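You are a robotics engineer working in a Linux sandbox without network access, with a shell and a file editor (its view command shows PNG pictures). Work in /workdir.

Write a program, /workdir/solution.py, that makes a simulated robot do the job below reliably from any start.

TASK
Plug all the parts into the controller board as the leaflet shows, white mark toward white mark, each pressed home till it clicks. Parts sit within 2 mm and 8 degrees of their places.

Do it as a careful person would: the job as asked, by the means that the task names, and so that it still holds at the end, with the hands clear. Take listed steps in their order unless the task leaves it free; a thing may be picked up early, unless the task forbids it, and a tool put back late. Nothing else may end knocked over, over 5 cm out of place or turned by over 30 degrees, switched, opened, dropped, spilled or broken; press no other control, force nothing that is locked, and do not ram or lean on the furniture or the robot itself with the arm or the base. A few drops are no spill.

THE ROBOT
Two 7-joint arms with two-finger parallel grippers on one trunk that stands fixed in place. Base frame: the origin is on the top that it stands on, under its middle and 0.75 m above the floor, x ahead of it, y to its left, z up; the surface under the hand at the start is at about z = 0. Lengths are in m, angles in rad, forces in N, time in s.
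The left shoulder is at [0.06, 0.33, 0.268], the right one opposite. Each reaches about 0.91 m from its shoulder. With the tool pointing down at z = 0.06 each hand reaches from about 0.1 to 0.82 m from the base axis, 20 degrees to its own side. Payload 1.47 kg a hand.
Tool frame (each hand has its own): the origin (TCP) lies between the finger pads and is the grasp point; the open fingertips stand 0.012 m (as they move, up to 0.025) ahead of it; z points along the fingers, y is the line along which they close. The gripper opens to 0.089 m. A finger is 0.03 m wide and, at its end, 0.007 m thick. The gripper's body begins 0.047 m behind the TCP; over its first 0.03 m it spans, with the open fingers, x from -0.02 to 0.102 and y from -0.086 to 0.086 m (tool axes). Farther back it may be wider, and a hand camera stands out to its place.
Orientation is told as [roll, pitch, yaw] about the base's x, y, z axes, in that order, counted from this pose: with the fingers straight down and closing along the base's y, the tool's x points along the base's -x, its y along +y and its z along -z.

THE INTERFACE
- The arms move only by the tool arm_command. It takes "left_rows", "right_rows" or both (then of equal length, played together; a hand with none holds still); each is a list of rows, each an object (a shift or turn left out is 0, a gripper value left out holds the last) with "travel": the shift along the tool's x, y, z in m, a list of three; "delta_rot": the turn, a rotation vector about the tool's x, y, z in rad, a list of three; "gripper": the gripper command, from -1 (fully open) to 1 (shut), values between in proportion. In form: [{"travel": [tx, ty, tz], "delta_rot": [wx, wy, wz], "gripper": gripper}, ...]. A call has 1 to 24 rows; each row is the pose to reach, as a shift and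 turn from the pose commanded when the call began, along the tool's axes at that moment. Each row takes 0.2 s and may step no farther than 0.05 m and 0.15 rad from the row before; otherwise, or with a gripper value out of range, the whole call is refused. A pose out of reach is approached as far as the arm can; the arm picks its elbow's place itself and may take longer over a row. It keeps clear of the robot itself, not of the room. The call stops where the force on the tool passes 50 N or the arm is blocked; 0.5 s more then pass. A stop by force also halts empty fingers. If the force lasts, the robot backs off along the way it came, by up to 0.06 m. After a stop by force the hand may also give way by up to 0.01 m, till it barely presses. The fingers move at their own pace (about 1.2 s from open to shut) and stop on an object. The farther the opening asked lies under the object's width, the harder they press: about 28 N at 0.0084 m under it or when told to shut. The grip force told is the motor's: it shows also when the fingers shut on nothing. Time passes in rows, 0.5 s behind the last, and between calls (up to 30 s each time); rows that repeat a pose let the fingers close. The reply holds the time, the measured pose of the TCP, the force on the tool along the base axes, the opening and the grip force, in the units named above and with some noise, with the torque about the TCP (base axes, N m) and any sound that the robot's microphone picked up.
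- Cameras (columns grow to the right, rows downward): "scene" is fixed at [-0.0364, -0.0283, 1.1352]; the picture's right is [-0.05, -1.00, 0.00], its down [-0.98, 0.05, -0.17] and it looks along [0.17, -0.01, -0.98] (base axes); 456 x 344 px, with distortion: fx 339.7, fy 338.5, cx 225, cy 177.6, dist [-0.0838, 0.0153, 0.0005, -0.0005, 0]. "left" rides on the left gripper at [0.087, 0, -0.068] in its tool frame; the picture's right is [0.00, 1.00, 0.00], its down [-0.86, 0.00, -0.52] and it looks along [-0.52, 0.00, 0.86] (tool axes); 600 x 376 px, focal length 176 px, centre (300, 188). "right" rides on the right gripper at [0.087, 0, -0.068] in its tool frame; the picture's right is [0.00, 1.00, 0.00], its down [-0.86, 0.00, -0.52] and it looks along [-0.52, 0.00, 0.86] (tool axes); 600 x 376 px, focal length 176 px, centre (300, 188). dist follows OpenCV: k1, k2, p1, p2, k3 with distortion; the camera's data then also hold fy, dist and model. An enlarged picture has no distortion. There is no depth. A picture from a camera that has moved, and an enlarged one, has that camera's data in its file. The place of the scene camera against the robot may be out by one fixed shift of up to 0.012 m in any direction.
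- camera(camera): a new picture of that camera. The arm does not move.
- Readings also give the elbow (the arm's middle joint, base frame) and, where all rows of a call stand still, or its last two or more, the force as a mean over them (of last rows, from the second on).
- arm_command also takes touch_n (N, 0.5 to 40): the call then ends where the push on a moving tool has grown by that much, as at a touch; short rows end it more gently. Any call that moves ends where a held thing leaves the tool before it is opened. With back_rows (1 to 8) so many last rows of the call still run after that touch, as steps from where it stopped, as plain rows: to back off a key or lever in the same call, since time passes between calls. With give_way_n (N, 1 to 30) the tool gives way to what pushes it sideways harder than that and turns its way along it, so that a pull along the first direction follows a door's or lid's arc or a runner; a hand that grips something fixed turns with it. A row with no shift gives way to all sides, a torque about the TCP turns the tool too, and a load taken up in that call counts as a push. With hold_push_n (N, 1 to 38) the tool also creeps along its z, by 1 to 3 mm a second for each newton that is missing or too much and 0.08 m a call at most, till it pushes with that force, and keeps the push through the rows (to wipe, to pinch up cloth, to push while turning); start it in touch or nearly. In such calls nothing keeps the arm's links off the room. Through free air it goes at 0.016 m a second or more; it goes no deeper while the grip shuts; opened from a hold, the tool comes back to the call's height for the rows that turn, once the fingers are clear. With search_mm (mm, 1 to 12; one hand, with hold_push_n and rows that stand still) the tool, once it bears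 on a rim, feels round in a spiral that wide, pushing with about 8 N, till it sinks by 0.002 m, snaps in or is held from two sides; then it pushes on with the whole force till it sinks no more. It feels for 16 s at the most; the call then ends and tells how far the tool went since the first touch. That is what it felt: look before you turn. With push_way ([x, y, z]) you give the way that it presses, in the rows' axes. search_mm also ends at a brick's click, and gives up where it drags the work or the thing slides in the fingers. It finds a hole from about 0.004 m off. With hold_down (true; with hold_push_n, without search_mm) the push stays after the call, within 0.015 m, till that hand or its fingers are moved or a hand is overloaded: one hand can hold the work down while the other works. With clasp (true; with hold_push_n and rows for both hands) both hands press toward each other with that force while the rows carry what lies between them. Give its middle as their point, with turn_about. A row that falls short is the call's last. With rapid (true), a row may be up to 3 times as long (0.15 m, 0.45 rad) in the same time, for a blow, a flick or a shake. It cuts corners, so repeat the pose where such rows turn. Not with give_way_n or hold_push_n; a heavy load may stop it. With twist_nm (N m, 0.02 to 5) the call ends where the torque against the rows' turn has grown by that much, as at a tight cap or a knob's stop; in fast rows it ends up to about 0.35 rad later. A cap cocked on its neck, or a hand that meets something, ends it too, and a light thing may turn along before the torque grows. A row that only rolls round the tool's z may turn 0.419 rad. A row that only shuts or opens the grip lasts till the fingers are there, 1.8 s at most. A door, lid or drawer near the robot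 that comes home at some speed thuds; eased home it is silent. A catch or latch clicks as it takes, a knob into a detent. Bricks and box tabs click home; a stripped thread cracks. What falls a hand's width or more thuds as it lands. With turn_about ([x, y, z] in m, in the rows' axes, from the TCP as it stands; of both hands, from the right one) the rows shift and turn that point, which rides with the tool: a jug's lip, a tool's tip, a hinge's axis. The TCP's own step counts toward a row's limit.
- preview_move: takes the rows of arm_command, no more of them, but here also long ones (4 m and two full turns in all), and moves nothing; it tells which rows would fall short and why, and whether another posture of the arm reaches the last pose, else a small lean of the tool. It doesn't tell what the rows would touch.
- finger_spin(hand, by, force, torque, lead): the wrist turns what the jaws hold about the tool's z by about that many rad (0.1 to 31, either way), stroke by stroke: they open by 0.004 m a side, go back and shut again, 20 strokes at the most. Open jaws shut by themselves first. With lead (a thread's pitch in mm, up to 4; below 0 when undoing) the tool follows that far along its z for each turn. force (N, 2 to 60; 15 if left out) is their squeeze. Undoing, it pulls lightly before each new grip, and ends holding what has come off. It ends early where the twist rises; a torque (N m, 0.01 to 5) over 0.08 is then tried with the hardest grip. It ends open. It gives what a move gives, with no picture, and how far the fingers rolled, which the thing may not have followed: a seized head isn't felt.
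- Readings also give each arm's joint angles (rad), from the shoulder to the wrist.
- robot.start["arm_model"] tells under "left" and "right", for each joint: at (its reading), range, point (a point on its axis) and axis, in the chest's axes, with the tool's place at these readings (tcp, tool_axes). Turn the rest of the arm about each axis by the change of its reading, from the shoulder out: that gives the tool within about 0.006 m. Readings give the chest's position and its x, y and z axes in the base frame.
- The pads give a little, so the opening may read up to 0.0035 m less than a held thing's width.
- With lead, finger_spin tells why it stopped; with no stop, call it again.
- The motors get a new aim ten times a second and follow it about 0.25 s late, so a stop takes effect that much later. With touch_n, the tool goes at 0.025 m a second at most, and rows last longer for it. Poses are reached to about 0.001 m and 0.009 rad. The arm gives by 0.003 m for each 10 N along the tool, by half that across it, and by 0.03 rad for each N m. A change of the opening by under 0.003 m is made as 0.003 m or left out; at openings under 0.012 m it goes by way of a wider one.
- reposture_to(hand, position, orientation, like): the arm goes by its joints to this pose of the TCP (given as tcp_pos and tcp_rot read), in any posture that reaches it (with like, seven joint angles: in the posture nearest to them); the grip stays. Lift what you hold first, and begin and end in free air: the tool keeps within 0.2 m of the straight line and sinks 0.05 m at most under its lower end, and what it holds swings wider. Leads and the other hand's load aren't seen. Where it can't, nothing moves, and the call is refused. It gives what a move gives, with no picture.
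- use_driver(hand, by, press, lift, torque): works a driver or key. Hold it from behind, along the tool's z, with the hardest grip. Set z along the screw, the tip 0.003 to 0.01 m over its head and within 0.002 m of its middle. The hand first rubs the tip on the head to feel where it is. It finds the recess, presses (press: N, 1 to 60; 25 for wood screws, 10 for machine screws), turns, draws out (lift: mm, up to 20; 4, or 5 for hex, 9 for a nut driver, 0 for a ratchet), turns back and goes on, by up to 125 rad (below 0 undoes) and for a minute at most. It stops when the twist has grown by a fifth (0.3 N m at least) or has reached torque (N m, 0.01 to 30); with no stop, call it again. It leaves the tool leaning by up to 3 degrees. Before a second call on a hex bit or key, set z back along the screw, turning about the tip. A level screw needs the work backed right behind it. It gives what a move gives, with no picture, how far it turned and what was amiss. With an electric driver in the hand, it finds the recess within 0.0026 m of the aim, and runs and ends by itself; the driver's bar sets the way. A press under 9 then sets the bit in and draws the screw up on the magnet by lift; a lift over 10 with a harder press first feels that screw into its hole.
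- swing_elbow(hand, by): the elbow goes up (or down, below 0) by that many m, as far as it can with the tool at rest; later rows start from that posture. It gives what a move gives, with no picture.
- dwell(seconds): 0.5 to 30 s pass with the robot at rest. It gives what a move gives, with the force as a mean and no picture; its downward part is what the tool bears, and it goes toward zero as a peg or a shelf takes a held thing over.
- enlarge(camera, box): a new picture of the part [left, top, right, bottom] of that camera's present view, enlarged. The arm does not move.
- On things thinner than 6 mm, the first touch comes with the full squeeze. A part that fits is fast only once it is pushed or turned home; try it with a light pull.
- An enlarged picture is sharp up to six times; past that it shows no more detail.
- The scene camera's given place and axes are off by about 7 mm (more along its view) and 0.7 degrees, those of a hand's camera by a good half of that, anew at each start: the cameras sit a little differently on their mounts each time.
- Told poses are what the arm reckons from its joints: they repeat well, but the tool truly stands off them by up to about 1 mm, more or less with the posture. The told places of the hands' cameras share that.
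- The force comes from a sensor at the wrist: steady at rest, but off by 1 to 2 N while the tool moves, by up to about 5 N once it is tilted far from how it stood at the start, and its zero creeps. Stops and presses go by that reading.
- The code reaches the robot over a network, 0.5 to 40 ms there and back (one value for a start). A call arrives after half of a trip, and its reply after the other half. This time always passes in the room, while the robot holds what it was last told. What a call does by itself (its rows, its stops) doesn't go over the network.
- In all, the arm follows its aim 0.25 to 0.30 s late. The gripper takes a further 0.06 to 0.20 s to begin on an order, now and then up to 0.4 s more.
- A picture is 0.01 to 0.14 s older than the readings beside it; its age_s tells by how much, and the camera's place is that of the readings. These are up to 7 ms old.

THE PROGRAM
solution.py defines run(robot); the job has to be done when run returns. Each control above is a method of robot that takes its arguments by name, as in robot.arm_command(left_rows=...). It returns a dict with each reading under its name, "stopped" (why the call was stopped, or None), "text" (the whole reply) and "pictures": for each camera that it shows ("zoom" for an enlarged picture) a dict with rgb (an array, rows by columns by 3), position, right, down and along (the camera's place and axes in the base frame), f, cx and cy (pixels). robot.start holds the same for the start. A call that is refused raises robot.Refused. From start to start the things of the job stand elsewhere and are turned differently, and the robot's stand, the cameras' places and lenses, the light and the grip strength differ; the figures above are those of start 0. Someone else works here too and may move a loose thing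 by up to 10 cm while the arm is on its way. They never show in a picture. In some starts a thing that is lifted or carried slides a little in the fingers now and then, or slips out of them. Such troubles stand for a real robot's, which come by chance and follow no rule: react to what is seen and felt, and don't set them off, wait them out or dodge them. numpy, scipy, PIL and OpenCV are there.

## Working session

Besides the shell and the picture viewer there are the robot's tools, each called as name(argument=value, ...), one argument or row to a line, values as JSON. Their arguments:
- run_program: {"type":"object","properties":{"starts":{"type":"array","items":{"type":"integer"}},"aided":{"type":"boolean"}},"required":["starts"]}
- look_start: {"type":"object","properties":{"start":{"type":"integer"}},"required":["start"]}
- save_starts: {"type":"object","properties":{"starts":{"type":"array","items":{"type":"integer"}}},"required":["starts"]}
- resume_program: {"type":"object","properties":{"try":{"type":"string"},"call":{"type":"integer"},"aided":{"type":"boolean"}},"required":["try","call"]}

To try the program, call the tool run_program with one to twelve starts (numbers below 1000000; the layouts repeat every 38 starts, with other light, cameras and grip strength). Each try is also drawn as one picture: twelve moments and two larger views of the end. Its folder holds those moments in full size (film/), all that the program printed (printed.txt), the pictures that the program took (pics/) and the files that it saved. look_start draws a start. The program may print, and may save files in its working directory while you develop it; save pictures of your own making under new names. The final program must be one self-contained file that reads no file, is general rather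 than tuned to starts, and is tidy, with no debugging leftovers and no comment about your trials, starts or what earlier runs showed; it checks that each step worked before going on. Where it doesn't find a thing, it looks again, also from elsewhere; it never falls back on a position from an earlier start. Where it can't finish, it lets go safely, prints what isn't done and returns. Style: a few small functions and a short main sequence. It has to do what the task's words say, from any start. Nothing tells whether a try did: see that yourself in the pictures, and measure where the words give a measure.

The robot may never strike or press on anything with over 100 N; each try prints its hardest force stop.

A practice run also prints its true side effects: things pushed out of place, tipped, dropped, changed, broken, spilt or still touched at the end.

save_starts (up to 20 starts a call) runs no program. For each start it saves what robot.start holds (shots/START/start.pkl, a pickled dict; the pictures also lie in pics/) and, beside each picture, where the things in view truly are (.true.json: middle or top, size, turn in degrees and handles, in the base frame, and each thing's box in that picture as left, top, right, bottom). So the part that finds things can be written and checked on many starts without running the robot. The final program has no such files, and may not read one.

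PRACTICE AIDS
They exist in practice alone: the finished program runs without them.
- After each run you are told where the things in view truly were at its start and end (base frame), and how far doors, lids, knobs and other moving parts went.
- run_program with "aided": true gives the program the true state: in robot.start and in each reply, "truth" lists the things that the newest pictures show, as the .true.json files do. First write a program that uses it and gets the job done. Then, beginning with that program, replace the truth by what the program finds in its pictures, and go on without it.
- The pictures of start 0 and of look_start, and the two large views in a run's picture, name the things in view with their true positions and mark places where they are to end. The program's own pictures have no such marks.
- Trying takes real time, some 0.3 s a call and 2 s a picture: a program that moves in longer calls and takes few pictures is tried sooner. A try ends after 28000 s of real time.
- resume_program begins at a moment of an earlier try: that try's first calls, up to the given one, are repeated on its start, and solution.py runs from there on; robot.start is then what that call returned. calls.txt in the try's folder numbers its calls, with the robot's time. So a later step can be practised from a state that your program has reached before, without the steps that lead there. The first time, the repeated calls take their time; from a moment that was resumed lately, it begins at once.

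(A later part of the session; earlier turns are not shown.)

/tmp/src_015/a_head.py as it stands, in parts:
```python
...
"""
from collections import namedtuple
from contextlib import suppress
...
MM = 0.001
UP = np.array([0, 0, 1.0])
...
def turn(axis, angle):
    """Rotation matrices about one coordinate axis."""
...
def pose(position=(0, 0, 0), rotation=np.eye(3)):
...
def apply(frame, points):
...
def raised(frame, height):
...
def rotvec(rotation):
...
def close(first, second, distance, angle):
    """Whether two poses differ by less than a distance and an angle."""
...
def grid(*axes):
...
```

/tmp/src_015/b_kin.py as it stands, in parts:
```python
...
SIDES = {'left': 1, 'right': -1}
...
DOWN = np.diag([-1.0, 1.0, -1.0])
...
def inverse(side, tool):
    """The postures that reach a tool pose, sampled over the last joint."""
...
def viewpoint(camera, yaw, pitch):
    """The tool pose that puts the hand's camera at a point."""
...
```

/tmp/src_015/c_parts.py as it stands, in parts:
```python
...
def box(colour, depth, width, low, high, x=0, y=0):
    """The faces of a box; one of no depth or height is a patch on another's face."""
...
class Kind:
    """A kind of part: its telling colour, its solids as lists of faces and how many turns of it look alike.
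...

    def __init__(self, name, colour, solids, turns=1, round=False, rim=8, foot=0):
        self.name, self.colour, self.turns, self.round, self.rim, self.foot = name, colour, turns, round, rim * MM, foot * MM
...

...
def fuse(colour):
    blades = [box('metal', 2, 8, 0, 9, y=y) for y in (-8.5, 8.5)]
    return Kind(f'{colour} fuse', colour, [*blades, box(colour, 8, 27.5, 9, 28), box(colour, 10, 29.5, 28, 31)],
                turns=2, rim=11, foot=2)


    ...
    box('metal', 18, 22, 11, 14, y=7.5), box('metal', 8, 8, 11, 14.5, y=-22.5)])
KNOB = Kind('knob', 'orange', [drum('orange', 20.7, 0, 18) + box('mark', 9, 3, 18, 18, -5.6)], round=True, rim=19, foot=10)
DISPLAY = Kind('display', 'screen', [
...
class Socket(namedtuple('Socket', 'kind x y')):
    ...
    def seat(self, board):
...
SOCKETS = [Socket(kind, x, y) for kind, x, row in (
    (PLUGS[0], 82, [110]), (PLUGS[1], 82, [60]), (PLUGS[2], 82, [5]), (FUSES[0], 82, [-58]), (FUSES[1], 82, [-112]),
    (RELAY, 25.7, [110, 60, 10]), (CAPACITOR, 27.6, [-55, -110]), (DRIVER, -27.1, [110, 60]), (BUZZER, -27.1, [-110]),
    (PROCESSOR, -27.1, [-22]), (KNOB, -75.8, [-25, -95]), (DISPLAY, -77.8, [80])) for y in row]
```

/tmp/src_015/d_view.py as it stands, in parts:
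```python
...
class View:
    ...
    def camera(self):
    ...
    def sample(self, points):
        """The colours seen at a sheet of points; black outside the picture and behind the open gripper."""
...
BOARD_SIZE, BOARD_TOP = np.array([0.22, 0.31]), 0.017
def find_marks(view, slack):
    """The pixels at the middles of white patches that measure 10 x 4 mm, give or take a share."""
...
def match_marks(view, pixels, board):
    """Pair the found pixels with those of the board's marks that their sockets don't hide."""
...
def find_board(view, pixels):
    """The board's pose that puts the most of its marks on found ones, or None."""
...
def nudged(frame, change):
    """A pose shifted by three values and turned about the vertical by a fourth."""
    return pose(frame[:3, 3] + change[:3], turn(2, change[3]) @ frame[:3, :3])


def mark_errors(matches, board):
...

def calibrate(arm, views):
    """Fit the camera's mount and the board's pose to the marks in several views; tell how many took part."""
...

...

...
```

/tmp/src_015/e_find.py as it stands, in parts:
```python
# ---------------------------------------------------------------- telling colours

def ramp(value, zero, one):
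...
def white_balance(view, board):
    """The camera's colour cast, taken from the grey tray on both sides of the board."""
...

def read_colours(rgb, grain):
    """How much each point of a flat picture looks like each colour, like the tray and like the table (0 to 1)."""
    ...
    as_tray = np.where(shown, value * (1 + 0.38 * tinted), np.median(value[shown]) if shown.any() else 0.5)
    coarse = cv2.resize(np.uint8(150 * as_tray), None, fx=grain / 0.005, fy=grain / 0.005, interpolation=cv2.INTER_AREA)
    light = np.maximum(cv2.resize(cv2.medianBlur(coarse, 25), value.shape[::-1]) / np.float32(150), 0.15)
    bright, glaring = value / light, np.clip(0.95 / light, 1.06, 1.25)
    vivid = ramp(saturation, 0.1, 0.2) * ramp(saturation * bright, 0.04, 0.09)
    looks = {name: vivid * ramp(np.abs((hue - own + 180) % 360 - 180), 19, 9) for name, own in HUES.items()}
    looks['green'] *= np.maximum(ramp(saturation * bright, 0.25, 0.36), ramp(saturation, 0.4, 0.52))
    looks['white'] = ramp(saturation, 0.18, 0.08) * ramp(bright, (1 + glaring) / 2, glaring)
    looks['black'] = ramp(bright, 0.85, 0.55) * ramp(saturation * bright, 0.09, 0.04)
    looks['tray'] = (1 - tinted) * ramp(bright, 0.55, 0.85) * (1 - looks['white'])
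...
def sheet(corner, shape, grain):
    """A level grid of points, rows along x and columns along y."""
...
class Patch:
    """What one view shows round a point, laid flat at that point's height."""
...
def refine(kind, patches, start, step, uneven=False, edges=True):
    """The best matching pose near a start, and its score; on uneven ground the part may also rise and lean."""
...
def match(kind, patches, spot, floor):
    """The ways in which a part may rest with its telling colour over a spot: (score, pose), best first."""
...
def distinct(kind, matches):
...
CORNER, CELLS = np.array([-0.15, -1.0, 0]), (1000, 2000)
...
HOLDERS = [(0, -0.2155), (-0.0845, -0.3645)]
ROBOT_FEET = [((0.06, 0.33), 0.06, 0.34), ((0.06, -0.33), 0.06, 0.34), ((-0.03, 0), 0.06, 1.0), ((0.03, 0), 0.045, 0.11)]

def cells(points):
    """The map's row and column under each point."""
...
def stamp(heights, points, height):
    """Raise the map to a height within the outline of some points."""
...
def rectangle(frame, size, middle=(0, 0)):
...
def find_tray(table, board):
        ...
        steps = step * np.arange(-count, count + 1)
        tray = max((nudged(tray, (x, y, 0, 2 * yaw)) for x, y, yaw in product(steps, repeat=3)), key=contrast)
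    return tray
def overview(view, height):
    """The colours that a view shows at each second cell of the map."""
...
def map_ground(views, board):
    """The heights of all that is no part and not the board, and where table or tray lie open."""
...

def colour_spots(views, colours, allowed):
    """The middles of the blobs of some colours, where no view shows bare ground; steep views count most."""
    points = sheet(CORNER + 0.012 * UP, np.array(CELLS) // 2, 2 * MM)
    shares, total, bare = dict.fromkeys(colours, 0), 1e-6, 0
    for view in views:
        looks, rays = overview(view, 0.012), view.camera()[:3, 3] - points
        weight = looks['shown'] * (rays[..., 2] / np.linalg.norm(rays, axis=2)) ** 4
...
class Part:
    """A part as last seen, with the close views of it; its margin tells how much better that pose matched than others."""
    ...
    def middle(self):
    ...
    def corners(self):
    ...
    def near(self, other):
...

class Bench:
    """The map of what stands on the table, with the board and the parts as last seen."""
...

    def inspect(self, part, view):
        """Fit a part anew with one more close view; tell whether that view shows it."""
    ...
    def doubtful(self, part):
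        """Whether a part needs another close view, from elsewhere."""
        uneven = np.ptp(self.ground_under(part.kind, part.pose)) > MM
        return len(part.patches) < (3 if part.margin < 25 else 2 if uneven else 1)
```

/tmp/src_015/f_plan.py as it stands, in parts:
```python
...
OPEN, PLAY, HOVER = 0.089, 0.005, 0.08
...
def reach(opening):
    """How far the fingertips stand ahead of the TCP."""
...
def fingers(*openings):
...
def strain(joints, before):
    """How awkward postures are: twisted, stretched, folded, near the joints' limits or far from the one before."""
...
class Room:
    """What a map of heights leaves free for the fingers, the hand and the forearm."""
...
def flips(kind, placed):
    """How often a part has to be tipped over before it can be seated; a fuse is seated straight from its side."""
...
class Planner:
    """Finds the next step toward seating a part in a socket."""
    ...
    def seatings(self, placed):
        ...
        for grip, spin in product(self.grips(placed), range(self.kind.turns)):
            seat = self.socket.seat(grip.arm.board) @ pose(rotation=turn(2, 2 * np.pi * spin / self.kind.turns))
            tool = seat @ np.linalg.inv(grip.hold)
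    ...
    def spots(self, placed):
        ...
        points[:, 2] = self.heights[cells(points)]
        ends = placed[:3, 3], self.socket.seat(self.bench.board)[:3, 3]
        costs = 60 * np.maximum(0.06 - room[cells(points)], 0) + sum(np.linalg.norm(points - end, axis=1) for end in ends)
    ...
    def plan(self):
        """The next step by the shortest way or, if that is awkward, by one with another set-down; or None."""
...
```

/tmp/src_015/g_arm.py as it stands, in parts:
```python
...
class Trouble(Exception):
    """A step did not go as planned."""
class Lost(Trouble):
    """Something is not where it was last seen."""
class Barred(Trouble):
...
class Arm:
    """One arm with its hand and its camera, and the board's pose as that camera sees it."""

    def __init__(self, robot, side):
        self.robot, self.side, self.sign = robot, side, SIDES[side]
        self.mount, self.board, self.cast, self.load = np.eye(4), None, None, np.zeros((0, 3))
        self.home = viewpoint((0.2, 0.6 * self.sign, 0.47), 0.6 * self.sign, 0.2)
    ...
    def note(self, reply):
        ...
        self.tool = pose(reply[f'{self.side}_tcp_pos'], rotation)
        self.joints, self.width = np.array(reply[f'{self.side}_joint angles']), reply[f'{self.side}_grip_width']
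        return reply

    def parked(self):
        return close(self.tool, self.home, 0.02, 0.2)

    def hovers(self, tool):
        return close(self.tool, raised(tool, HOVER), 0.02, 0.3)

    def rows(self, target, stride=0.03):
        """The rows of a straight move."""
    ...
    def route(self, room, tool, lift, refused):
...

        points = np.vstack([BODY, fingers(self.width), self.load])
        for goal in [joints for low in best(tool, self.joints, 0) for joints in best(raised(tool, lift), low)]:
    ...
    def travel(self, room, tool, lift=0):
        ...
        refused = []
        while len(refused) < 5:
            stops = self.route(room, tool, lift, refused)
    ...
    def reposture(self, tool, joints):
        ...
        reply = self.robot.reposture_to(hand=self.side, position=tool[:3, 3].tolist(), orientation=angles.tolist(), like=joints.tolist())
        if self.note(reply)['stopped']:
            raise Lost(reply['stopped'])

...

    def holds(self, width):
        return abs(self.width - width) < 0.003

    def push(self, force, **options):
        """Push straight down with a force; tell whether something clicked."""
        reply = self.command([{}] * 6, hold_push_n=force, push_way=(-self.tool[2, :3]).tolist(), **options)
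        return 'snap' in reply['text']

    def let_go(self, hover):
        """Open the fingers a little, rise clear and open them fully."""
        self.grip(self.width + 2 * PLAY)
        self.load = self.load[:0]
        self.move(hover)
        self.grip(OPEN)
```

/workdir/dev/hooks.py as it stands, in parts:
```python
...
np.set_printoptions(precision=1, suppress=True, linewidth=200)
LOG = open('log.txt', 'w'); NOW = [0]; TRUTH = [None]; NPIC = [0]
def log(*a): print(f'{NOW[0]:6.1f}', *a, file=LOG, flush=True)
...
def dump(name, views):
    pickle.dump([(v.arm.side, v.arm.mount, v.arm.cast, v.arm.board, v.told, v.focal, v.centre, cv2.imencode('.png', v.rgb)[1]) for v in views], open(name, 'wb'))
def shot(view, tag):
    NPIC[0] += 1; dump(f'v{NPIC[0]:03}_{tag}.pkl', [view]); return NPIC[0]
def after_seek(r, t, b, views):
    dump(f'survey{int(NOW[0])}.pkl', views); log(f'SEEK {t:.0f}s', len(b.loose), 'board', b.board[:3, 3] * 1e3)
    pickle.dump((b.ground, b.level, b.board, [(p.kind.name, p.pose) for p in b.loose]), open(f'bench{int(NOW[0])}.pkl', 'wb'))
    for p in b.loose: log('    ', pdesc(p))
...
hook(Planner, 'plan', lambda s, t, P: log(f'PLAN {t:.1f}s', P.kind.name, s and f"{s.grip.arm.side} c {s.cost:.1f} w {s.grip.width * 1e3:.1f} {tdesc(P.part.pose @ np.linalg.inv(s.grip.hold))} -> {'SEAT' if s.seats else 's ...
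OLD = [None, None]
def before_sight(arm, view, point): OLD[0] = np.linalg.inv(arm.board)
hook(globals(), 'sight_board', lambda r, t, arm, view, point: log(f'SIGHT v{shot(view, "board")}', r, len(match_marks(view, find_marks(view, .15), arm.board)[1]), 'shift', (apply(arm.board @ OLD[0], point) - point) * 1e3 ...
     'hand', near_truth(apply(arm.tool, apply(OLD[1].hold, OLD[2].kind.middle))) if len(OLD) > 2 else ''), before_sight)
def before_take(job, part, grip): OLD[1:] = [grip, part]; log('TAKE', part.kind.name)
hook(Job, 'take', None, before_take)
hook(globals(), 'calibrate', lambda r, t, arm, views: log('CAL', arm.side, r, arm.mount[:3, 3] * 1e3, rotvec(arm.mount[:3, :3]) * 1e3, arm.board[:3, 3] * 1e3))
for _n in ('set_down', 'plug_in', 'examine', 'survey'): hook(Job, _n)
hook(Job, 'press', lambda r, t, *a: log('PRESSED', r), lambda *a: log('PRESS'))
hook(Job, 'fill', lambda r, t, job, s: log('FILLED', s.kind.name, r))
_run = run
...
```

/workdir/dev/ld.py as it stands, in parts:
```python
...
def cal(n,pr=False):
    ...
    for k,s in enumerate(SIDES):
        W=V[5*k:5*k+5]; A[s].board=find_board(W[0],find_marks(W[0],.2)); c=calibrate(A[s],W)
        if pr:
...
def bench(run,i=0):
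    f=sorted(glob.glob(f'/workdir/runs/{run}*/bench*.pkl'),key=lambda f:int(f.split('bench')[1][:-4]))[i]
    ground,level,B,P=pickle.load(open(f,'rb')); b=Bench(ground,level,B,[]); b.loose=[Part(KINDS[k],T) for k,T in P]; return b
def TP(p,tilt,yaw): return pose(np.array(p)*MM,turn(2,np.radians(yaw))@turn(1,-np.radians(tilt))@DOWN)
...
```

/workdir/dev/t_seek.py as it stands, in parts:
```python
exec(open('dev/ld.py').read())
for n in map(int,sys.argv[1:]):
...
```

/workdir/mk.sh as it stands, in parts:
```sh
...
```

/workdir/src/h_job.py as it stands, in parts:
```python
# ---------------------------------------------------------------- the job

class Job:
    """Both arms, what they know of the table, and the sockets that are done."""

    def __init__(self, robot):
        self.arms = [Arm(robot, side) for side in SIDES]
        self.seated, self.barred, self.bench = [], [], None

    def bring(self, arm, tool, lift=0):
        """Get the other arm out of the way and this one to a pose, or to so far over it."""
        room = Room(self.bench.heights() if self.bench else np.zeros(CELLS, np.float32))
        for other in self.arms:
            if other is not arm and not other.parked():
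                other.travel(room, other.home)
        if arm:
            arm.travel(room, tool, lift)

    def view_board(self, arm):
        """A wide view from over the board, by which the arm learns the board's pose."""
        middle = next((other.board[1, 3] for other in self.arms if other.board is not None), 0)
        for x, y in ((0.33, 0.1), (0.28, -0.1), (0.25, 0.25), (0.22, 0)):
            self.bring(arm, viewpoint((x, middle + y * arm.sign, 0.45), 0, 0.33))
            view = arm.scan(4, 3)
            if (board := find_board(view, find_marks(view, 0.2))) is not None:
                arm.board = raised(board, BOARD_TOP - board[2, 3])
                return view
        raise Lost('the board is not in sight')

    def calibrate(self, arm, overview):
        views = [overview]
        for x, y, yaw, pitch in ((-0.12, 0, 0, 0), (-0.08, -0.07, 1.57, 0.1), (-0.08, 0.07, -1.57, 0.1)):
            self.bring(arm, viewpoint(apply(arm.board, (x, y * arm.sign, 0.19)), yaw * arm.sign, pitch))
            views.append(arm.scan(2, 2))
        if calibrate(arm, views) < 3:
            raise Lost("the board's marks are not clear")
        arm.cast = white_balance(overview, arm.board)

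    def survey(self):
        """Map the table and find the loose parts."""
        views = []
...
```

```bash
cd /workdir && cat > /tmp/e.py <<'EOF'
exec(open('dev/ed.py').read())
# ---- parts
f='src/c_parts.py'
rep(f,"rim=8, foot=0):","rim=8, foot=4):")
rep(f,"""    return Kind(f'{colour} fuse', colour, [*blades, box(colour, 8, 27.5, 9, 28), box(colour, 10, 29.5, 28, 31)],
                turns=2, rim=11, foot=2)""","""    solids = [*blades, box(colour, 8, 27.5, 9, 28), box(colour, 10, 29.5, 28, 31)]
    return Kind(f'{colour} fuse', colour, solids, turns=2, rim=11)""")
rep(f,"rim=19, foot=10)","rim=19, foot=9)")
# ---- board
f='src/d_view.py'
sub(f,"def calibrate(arm, views):","# ---------------------------------------------------------------- telling colours",'''def calibrate(arm, views, board):
    """Fit the camera's mount and the board's pose to the marks in several views; give that pose, or None."""
    def errors(values):
        arm.mount = pose(values[:3], Rotation.from_rotvec(values[3:6]).as_matrix())
        return np.r_[mark_errors(matches, nudged(board, values[6:])), values[:3] / 0.008, values[3:6] / 0.015]

    values = np.zeros(9)
    for slack in (0.2, 0.1):
        sightings = [(view, find_marks(view, slack)) for view in views]
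        matches = [match_marks(view, pixels, seen) for view, pixels in sightings
                   if (seen := find_board(view, pixels)) is not None]
        if len(matches) < 3:
            return None
        values = least_squares(errors, values, loss='soft_l1', x_scale=0.001).x
        errors(values)
    return nudged(board, values[6:])


def sight_board(view, board, point):
    """The board's pose corrected by the marks in a view, most by those near a point; None if they are too few."""
    def errors(values):
        return np.r_[weights * mark_errors([matched], nudged(board, values)), values[2] / 0.01]

    pixels = find_marks(view, 0.15)
    if (seen := find_board(view, pixels)) is not None:
        board = raised(seen, BOARD_TOP - seen[2, 3])
    matched = match_marks(view, pixels, board)
    if len(matched[1]) < 2:
        return None
    weights = np.repeat(1 / np.hypot(1, np.linalg.norm(apply(board, matched[2]) - point, axis=1) / 0.05), 2)
    return nudged(board, least_squares(errors, np.zeros(3), loss='soft_l1', x_scale=0.001).x)


''')
rep(f,'''    """A pose shifted by three values and turned about the vertical by a fourth."""
    return pose(frame[:3, 3] + change[:3], turn(2, change[3]) @ frame[:3, :3])''','''    """A pose changed by (x, y, yaw)."""
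    return pose(frame[:3, 3] + (*change[:2], 0), turn(2, change[2]) @ frame[:3, :3])''')
rep(f,'''def read_colours(rgb, grain):''','''def surround(values, grain):
    """The median of values from 0 to 1.7 over a hand's width round each point of a flat picture."""
    coarse = cv2.resize(np.uint8(150 * values), None, fx=grain / 0.005, fy=grain / 0.005, interpolation=cv2.INTER_AREA)
    return cv2.resize(cv2.medianBlur(coarse, 25), values.shape[::-1]) / np.float32(150)


def read_colours(rgb, grain):''')
rep(f,'''    coarse = cv2.resize(np.uint8(150 * as_tray), None, fx=grain / 0.005, fy=grain / 0.005, interpolation=cv2.INTER_AREA)
    light = np.maximum(cv2.resize(cv2.medianBlur(coarse, 25), value.shape[::-1]) / np.float32(150), 0.15)
''','''    light, chroma = np.maximum(surround(as_tray, grain), 0.15), np.sqrt(np.ptp(rgb ** 2.2, axis=2))
''')
rep(f,'''ramp(saturation, 0.4, 0.52))
''','''ramp(saturation, 0.4, 0.52))
    looks['green'] *= ramp(chroma / (surround(chroma, grain) + 0.01), 1.05, 1.3)
''')
f='src/e_find.py'
rep(f,"nudged(tray, (x, y, 0, 2 * yaw))","nudged(tray, (x, y, 2 * yaw))")
rep(f,"ROBOT_FEET = [((0.06, 0.33), 0.06, 0.34), ((0.06, -0.33), 0.06, 0.34), ((-0.03, 0), 0.06, 1.0), ((0.03, 0), 0.045, 0.11)]",
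 "ROBOT_FEET = [((0.06, 0.33), 0.075, 0.34), ((0.06, -0.33), 0.075, 0.34), ((-0.03, 0), 0.07, 1.0), ((0.03, 0), 0.055, 0.11)]")
sub(f,"class Bench:","    def inspect(self",'''def share_out(sightings, kinds):
    """One part for each of the listed kinds, so chosen among (score, part) that they match best in all."""
    sites = {}
    for score, part in sorted(sightings, key=lambda entry: -entry[0]):
        site = sites.setdefault(next((first for first in sites if part.near(first)), part), {})
        site.setdefault(part.kind, (score, part))
    table = [[site.get(kind, (0, None)) for kind in kinds] for site in sites.values()]
    scores = np.reshape([[score for score, _ in row] for row in table], (len(table), len(kinds)))
    return [table[i][j][1] for i, j in zip(*linear_sum_assignment(-scores)) if scores[i, j]]


class Bench:
    """The map of what stands on the table, with the board and the parts as last seen."""

    def __init__(self, ground, level, board, seated):
        self.ground, self.level, self.seated, self.loose = ground, level, seated, []
        self.place(board)

    def place(self, board):
        self.board, self.fixed = board, self.ground.copy()
        stamp(self.fixed, rectangle(board, BOARD_SIZE), BOARD_TOP)
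        for kind, x, y in SOCKETS:
            size = (0.017, 0.017) if kind is KNOB else kind.size[:2] + 0.005
            stamp(self.fixed, rectangle(board, size, (x * MM, y * MM)), BOARD_TOP + kind.rim)

    def plugged(self):
        return [Part(socket.kind, socket.seat(self.board)) for socket in self.seated]

    def heights(self, without=None):
        heights = self.fixed.copy()
        for part in self.loose + self.plugged():
            if part is not without:
                stamp(heights, part.corners(), part.corners()[:, 2].max())
        return heights

    def ground_under(self, kind, placed):
        """The heights under the middle nine tenths of a part."""
        spots = kind.middle + 0.45 * kind.size * grid(*[np.linspace(-1, 1, 15)] * 3).reshape(-1, 3)
        return self.fixed[cells(apply(placed, spots))]

    def uneven(self, part):
        heights = self.ground_under(part.kind, part.pose)
        return np.ptp(heights) > MM or heights.max() > BOARD_TOP + MM

    def identify(self, kind, patches, spot):
        """The part of this kind that the patches show best near a spot, and its score."""
        floor = min(np.percentile(self.ground_under(kind, pose(spot)), 30), 0.023)
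        matches = match(kind, patches, spot, floor)
        if len(patches) > 1 and self.uneven(Part(kind, matches[0][1])):
            matches = distinct(kind, matches + [refine(kind, patches, placed, 2, True) for _, placed in matches[:4]])
        return matches[0][0], Part(kind, matches[0][1], matches[0][0] - matches[1][0])

    def sightings(self, views, kinds, allowed, height):
        """The parts of these kinds, at about a height, that two or more views show and none denies: (score, part)."""
        for colour, spot in colour_spots(views, {kind.colour for kind in kinds}, allowed, height):
            clear = [view for view in views if view.sample(sheet(spot - (0.01, 0.01, 0), (2, 2), 0.02)).any(2).all()]
            clear.sort(key=lambda view: np.linalg.norm(view.camera()[:3, 3] - spot))
            patches = [Patch(view, spot, 0.7 * MM) for view in clear[:3]]
            for kind in dict.fromkeys(kinds) if len(patches) > 1 else []:
                if kind.colour == colour:
                    score, part = self.identify(kind, patches, spot)
                    if score > 0.5 * kind.area and all(patch.score(kind, part.pose) > -0.1 * kind.area for patch in patches):
                        yield score, part

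    def seek(self, views):
        """Find the parts that are not seated: round the board and, those that are missing there, on it."""
        kinds, on_board = [socket.kind for socket in SOCKETS if socket not in self.seated], self.fixed > self.ground
        found = list(self.sightings(views, kinds, self.level & ~on_board, 0.012))
        missing = Counter(kinds) - Counter(part.kind for part in share_out(found, kinds))
        found += self.sightings(views, missing, on_board & (self.heights() == self.fixed), 0.033)
        self.loose = share_out([(score, part) for score, part in found if not any(map(part.near, self.plugged()))], kinds)

''')
rep(f,'''        uneven = np.ptp(self.ground_under(part.kind, part.pose)) > MM
        return len(part.patches) < (3 if part.margin < 25 else 2 if uneven else 1)''','''        return len(part.patches) < (3 if part.margin < 25 else 2 if self.uneven(part) else 1)''')
rep(f,"def colour_spots(views, colours, allowed):","def colour_spots(views, colours, allowed, height):")
rep(f,"sheet(CORNER + 0.012 * UP,","sheet(CORNER + height * UP,")
rep(f,"overview(view, 0.012),","overview(view, height),")
rep('src/a_head.py',"import namedtuple","import Counter, namedtuple")
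f='src/f_plan.py'
rep(f,"grip.arm.board","self.bench.board")
# ---- arm
f='src/g_arm.py'
rep(f,'''"""One arm with its hand and its camera, and the board's pose as that camera sees it."""''','''"""One arm with its hand and its camera; it keeps the points of what it holds, and whether it has heard a click."""''')
rep(f,"self.mount, self.board, self.cast, self.load = np.eye(4), None, None, np.zeros((0, 3))","self.mount, self.cast, self.load, self.clicked = np.eye(4), None, [], False")
rep(f,'''reply[f'{self.side}_grip_width']
        return reply
''','''reply[f'{self.side}_grip_width']
        self.clicked |= 'snap' in reply['text']
        if len(self.load) and ('left the tool' in reply['text'] or self.empty()):
            self.load = []
            raise Lost('a part has slipped out of the fingers')
        return reply['stopped']

    def empty(self):
        return self.width < 0.004
''')
rep(f,"fingers(self.width), self.load])","fingers(self.width), *self.load])")
rep(f,"while len(refused) < 5:","while len(refused) < 8:")
rep(f,'''        if self.note(reply)['stopped']:
''','''        if self.note(reply):
''')
sub(f,"    def holds(self, width):","\0" if 0 else "    def let_go",'''    def push(self, force, **options):
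        """Push straight down with a force, unless the click has come."""
        if not self.clicked:
            self.command([{}] * 6, hold_push_n=force, push_way=(-self.tool[2, :3]).tolist(), **options)

    def caught(self):
        """Whether the held part is stopped when it is moved a little forward and back."""
        start = self.tool
        stops = [self.move(pose((shift, 0, 0)) @ start, 0.001, touch_n=4) for shift in (0.0025, -0.0025)]
        self.move(start)
        return all(stops)

    def insert(self, tool, depth):
        """Feel the held part into a socket of this depth and push it; tell whether it is in."""
        for _ in range(2):
            if self.move(raised(tool, depth + 0.004), touch_n=5):
                break
            self.rest()
        if (self.tool - tool)[2, 3] > depth + 0.008:
            raise Lost('something is in the way')
        self.move(raised(tool, -0.003), 0.0015, touch_n=4)
        if (self.tool - tool)[2, 3] > 0.002:
            self.push(26, search_mm=3)
        self.push(26)
        return self.clicked or self.caught()

''')
s=open(f).read(); i=s.index("    def let_go"); open(f,'w').write(s[:i]+'''    def rise(self, height):
        """Go straight up to a height, and open the fingers there."""
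        rows = self.rows(raised(self.tool, max(height - self.tool[2, 3], 0)))
        self.command([*rows, rows[-1] | {'gripper': -1}])

    def let_go(self):
        """Open the fingers a little and rise clear."""
        self.load = []
        self.grip(self.width + 2 * PLAY)
        self.rise(self.tool[2, 3] + HOVER)


''')
open('src/h_job.py','w').write('''# ---------------------------------------------------------------- the job

class Job:
    """Both arms, what they know of the table, and the sockets that are done."""

    def __init__(self, robot):
        self.arms = [Arm(robot, side) for side in SIDES]
        self.seated, self.barred, self.bench, self.stale = [], [], None, True

    def bring(self, arm, tool, lift=0):
        """Get the other arm out of the way and this one to a pose, or to so far over it."""
        room = Room(self.bench.heights() if self.bench else np.zeros(CELLS, np.float32))
        for other in self.arms:
            if other is not arm and not other.parked():
                other.travel(room, other.home)
        if arm:
            arm.travel(room, tool, lift)

    def view_board(self, arm, middle):
        """A wide view from over the board, which is thought to lie at that y, and the board's pose in it."""
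        for x, y in ((0.33, 0.1), (0.28, -0.1), (0.25, 0.25), (0.22, 0)):
            self.bring(arm, viewpoint((x, middle + y * arm.sign, 0.45), 0, 0.33))
            view = arm.scan(4, 3)
            if (board := find_board(view, find_marks(view, 0.2))) is not None:
                return view, raised(board, BOARD_TOP - board[2, 3])
        raise Lost('the board is not in sight')

    def calibrate(self, arm, overview, board):
        """Learn how the arm's camera sits and tints; give the board's pose as it then shows."""
        views = [overview]
        for x, y, yaw, pitch in ((-0.12, 0, 0, 0), (-0.08, -0.07, 1.57, 0.1), (-0.08, 0.07, -1.57, 0.1)):
            self.bring(arm, viewpoint(apply(board, (x, y * arm.sign, 0.19)), yaw * arm.sign, pitch))
            views.append(arm.scan(2, 2))
        if (board := calibrate(arm, views, board)) is None:
            raise Lost("the board's marks are not clear")
        arm.cast = white_balance(overview, board)
        return board

    def survey(self):
        """Map the table and find the loose parts."""
        views, board = [], self.bench.board if self.bench else np.eye(4)
        for arm in self.arms:
            view, board = self.view_board(arm, board[1, 3])
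            if arm.cast is None:
                board = self.calibrate(arm, view, board)
            self.bring(arm, viewpoint((0.33, board[1, 3] + 0.4 * arm.sign, 0.45), 0, 0.33))
            views += [view, arm.scan(4, 3)]
        self.bench = Bench(*map_ground(views, board), board, self.seated)
        self.bench.seek(views)
        self.barred, self.stale = [], False

    def examine(self, arm, part):
        """Look closely at a part from where the arm is, and from other sides while its pose is in doubt."""
        sides = iter(np.arctan2(-arm.tool[0, 1], arm.tool[1, 1]) + np.pi * np.array([1, 0.5, -0.5, 0.25, -0.25]))
        while self.bench.inspect(part, arm.look(part.middle(), 3)):
            for yaw in sides if self.bench.doubtful(part) else []:
                with suppress(Barred):
                    self.bring(arm, viewpoint(part.middle() + turn(2, yaw) @ (-0.13, 0, 0.18), yaw, 0))
                    break
            else:
                return
        raise Lost(f'the {part.kind.name} is not where it was')

    def take(self, part, grip):
        """Come down round a part and close on it; give the grip as it has turned out."""
        arm, tool = grip.arm, part.pose @ np.linalg.inv(grip.hold)
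        part.patches = []
        if not arm.reaches(tool):
            raise Barred(arm, tool)
        arm.command([row | {'gripper': 1 - 2 * (grip.width + 2 * PLAY) / OPEN} for row in arm.rows(raised(tool, HOVER))])
        if not arm.move(tool, touch_n=7):
            arm.grip(0)
        if abs(arm.width - grip.width) > 0.003:
            arm.let_go()
            raise Trouble(f'the {part.kind.name} was not gripped')
        self.bench.loose.remove(part)
        hold = pose((np.linalg.inv(arm.tool) @ tool)[:3, 3] * (1, 0, 1)) @ grip.hold
        arm.load = apply(hold, part.kind.corners)
        return grip._replace(hold=hold)

    def set_down(self, kind, grip, goal):
        """Carry the held part to a place and let go of it there."""
        arm, tool = grip.arm, goal @ np.linalg.inv(grip.hold)
        self.bring(arm, tool, HOVER)
        if not arm.reaches(tool):
            raise Barred(arm, tool)
        arm.move(raised(tool, -MM), touch_n=5)
        if (arm.tool - tool)[2, 3] > 0.009:
            raise Lost('something is in the way')
        arm.let_go()
        self.bench.loose.append(Part(kind, goal))

    def plug_in(self, socket, grip, seat):
        """Carry the held part to its socket and push it home."""
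        arm, board, point = grip.arm, self.bench.board, seat[:3, 3]
        tool = seat @ np.linalg.inv(grip.hold)
        self.bring(arm, tool, HOVER)
        seen = sight_board(arm.look(point, 2), board, point)
        if seen is None and (seen := sight_board(arm.scan(3, 3), board, point)) is None:
            raise Lost('the board is not where it was')
        self.bench.place(seen)
        tool = seen @ np.linalg.inv(board) @ tool
        if not close(seen, board, 0.01, 0.1):
            self.stale = True
            return self.plug_in(socket, grip, tool @ grip.hold)
        if not arm.reaches(tool):
            raise Barred(arm, tool)
        if not arm.insert(tool, socket.kind.rim - socket.kind.foot):
            raise Trouble(f'the {socket.kind.name} did not go in')
        arm.let_go()
        if not arm.clicked:
            self.press(arm, socket)

    def press(self, arm, socket):
        """Press a part that sits in its socket harder than the grip can, with the shut fingertips."""
        top = raised(socket.seat(self.bench.board), socket.kind.size[2] + reach(0))
        tool = min((top @ pose(rotation=turn(2, yaw) @ DOWN) for yaw in np.arange(4) * np.pi / 2),
                   key=lambda tool: strain(inverse(arm.side, tool), arm.joints).min(initial=np.inf))
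        self.bring(arm, tool, 0.04)
        arm.grip(0)
        if arm.move(raised(tool, -0.003), touch_n=5) and (arm.tool - tool)[2, 3] < 0.003:
            arm.push(38)
        arm.rise(tool[2, 3] + HOVER)
        if not arm.clicked:
            raise Lost(f'the {socket.kind.name} did not click')

    def put_back(self, part, grip):
        """After a failed step, return a part that is still held, or else lower it where it is; get the hand clear."""
        arm = grip.arm
        with suppress(Trouble):
            arm.move(raised(arm.tool, max(0.13 - arm.tool[2, 3], 0)))
            if len(arm.load):
                return self.set_down(part.kind, grip, part.pose)
        self.stale = True
        with suppress(Trouble):
            if len(arm.load):
                arm.move(raised(arm.tool, 0.02 - arm.tool[2, 3]), touch_n=5)
                arm.let_go()
        arm.rise(0.13)

    def choose(self, socket):
        """A part for a socket, first one that has fallen on the board, and the next step with it."""
        def rank(part):
            return self.bench.fixed[cells(part.middle())] < BOARD_TOP - MM, flips(part.kind, part.pose), not part.patches

        for part in sorted((part for part in self.bench.loose if part.kind is socket.kind), key=rank):
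            if step := Planner(self.bench, self.arms, part, socket, self.barred).plan():
                return part, step
        raise Lost(f'no {socket.kind.name} is in sight and in reach')

    def advance(self, socket):
        """Do the next thing toward filling a socket: look at a part, set it down better, or plug it in."""
        part, step = self.choose(socket)
        arm, tool = step.grip.arm, part.pose @ np.linalg.inv(step.grip.hold)
        if not (part.patches and arm.hovers(tool)):
            self.bring(arm, tool, HOVER)
            return self.examine(arm, part)
        grip = self.take(part, step.grip)
        try:
            arm.move(raised(tool, HOVER))
            self.plug_in(socket, grip, step.goal) if step.seats else self.set_down(part.kind, grip, step.goal)
        except Trouble:
            self.put_back(part, grip)
            raise

    def fill(self, socket):
        """Work on a socket till its part has clicked, looking over the table again whenever something is amiss."""
        surveys = 0
        for _ in range(30):
            try:
                if self.stale:
                    surveys += 1
                    self.survey()
                self.advance(socket)
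            except Barred as trouble:
                self.barred.append(trouble.args)
            except Trouble as trouble:
                print(trouble)
                self.stale |= isinstance(trouble, Lost)
            for arm in self.arms:
                if arm.clicked:
                    arm.clicked = False
                    return self.seated.append(socket)
            if self.stale and surveys == 4:
                return


def run(robot):
    job = Job(robot)
    for socket in 2 * SOCKETS:
        if socket not in job.seated:
            job.fill(socket)
    with suppress(Trouble):
        job.bring(None, None)
    if left_over := [socket.kind.name for socket in SOCKETS if socket not in job.seated]:
        print('Not plugged in:', ', '.join(left_over))
''')
# ---- dev
f='dev/ld.py'
rep(f,"A[s].board=find_board(W[0],find_marks(W[0],.2)); c=calibrate(A[s],W)","b=find_board(W[0],find_marks(W[0],.2)); c=0; A[s].board=calibrate(A[s],W,raised(b,BOARD_TOP-b[2,3]))")
f='dev/hooks.py'
rep(f,"v.arm.cast, v.arm.board,","v.arm.cast, BOARD[0],")
rep(f,"NPIC = [0]","NPIC = [0]; BOARD = [None]")
rep(f,"def after_seek(r, t, b, views):\n","def after_seek(r, t, b, views):\n    BOARD[0] = b.board\n")
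rep(f,"[(p.kind.name, p.pose) for p in b.loose]),","[(p.kind.name, p.pose) for p in b.loose], [SOCKETS.index(s) for s in b.seated]),")
sub(f,"OLD = [None, None]","def before_take",'''OLD = [None, None]
def after_sight(r, t, view, board, point):
    if r is not None: BOARD[0] = r
    log(f'SIGHT v{shot(view, "board")}', r is not None and (len(match_marks(view, find_marks(view, .15), r)[1]), (apply(r @ np.linalg.inv(board), point) - point) * 1e3),
        near_truth(apply(view.arm.tool, view.arm.load.min(0) / 2 + view.arm.load.max(0) / 2)) if len(view.arm.load) else '')
hook(globals(), 'sight_board', after_sight)
hook(Arm, 'insert', lambda r, t, arm, tool, depth: log('INSERT', r, 'click' if arm.clicked else 'silent', (arm.tool - tool)[:3, 3] * 1e3), lambda arm, tool, depth: log('HOME', tool[:3, 3] * 1e3))
''')
rep(f,"lambda r, t, arm, views: log('CAL', arm.side, r, arm.mount[:3, 3] * 1e3, rotvec(arm.mount[:3, :3]) * 1e3, arm.board[:3, 3] * 1e3))","lambda r, t, arm, views, b: log('CAL', arm.side, arm.mount[:3, 3] * 1e3, rotvec(arm.mount[:3, :3]) * 1e3, r is not None and r[:3, 3] * 1e3))")
rep(f,"('set_down', 'plug_in', 'examine', 'survey')","('advance', 'survey')")
rep(f,"hook(Job, 'press', lambda r, t, *a: log('PRESSED', r), lambda *a: log('PRESS'))","hook(Job, 'press', None, lambda j, arm, s: log('PRESS top', (s.seat(j.bench.board)[2, 3] + s.kind.size[2] + reach(0)) * 1e3))\nhook(Job, 'put_back', None, lambda *a: log('PUTBACK'))")
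rep(f,"log('FILLED', s.kind.name, r)","log('FILLED', s.kind.name, s in job.seated)")
rep('dev/ld.py',"ground,level,B,P=pickle.load(open(f,'rb')); b=Bench(ground,level,B,[])","ground,level,B,P,*S=pickle.load(open(f,'rb')); b=Bench(ground,level,B,[SOCKETS[i] for i in sum(S,[])])")
EOF
python /tmp/e.py && ./mk.sh dev/hooks.py && (python dev/t_seek.py 1 7 10 > /tmp/o1 & python dev/t_seek.py 19 28 30 > /tmp/o2; wait; cat /tmp/o1 /tmp/o2)
```

```text
Traceback (most recent call last):
  File "/tmp/e.py", line 11, in <module>
    sub(f,"def calibrate(arm, views):","# ---------------------------------------------------------------- telling colours",'''def calibrate(arm, views, board):
    ~~~^^^^^^^^^^^^^^^^^^^^^^^^^^^^^^^^^^^^^^^^^^^^^^^^^^^^^^^^^^^^^^^^^^^^^^^^^^^^^^^^^^^^^^^^^^^^^^^^^^^^^^^^^^^^^^^^^^^^^^^^^^^^^^^^^^^^^^^^^^^^^^^^^^^^^^^^^
  File "<string>", line 2, in sub
ValueError: substring not found
```

```bash
cd /workdir && cp /tmp/src_015/* src/ && python - <<'EOF'
s=open('/tmp/e.py').read()
s=s.replace('''f='src/d_view.py'
sub(f,"def calibrate(arm, views):","# ---------------------------------------------------------------- telling colours",''','''f='src/d_view.py'
open(f,'a').write('@@')
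sub(f,"def calibrate(arm, views):","@@",''')
s=s.replace("""rep(f,'''def read_colours(rgb, grain):''',""","""rep(f,'@@','')
f='src/e_find.py'
rep(f,'''def read_colours(rgb, grain):''',""")
open('/tmp/e.py','w').write(s)
EOF
python /tmp/e.py && ./mk.sh dev/hooks.py && (python dev/t_seek.py 1 7 10 > /tmp/o1 & python dev/t_seek.py 19 28 30 > /tmp/o2; wait; cat /tmp/o1 /tmp/o2)
```

```text
1384 solution.py
START 1 33 17
  capacitor [ 142.2 -450.2   10.9] tilt 90 dir 143 up x m 9 | 
START 7 32 17
  knob      [443.3 212.1  14. ] tilt 0 dir -100 up z m 86 | 
START 10 32 17
  display   [161.9 166.9   8.8] tilt 0 dir 41 up z m 802 | 
  red fuse  [ 141.1 -175.7   14.1] tilt 87 dir -45 up y m 61 | (array([4.1, 6.3, 9.1]), 46.0, 88)
START 19 31 17
  red fuse  [ 165.2 -464.1    9.3] tilt 90 dir -5 up x m 222 | 
  knob      [ 187.5 -394.    14. ] tilt 0 dir -153 up z m 112 | 
START 28 31 17
  knob      [ 119.5 -496.3    9. ] tilt 0 dir -110 up z m 79 | 
START 30 31 17
  3-way plu [208.6 122.1  10.1] tilt 92 dir 7 up x m 197 | (array([-0.4,  1.1, -2.9]), 98.0, 90)
  knob      [397.7 140.   14. ] tilt 0 dir 13 up z m 126 | 
```

```bash
cd /workdir && (python dev/t_plan.py 1 7 10 > /tmp/o1 2>&1 & python dev/t_plan.py 19 28 30 > /tmp/o2 2>&1; wait; cat /tmp/o1 /tmp/o2 | awk '/START/{print} /None/{print} /Error|Trace/{print} {n++} /c[ 0-9.]*\/[0-9][0-9]/{print}' | cut -c1-170; cat /tmp/o1 /tmp/o2 | wc -l)
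```

```text
Still running in the background as job /tmp/bash_jobs.1000/08ae1d75098c (pid 4504).
```

```bash
cd /workdir; ls /tmp/bash_jobs.1000/08ae1d75098c; cat /tmp/bash_jobs.1000/08ae1d75098c/stdout; ps aux | grep t_plan | head; wc -l /tmp/o1 /tmp/o2
```

```text
pid
stderr
stdout
waiter
agent     4650  0.0  0.0   4320  2632 ?        S    09:04   0:00 grep t_plan
   565 /tmp/o1
   867 /tmp/o2
  1432 total
```

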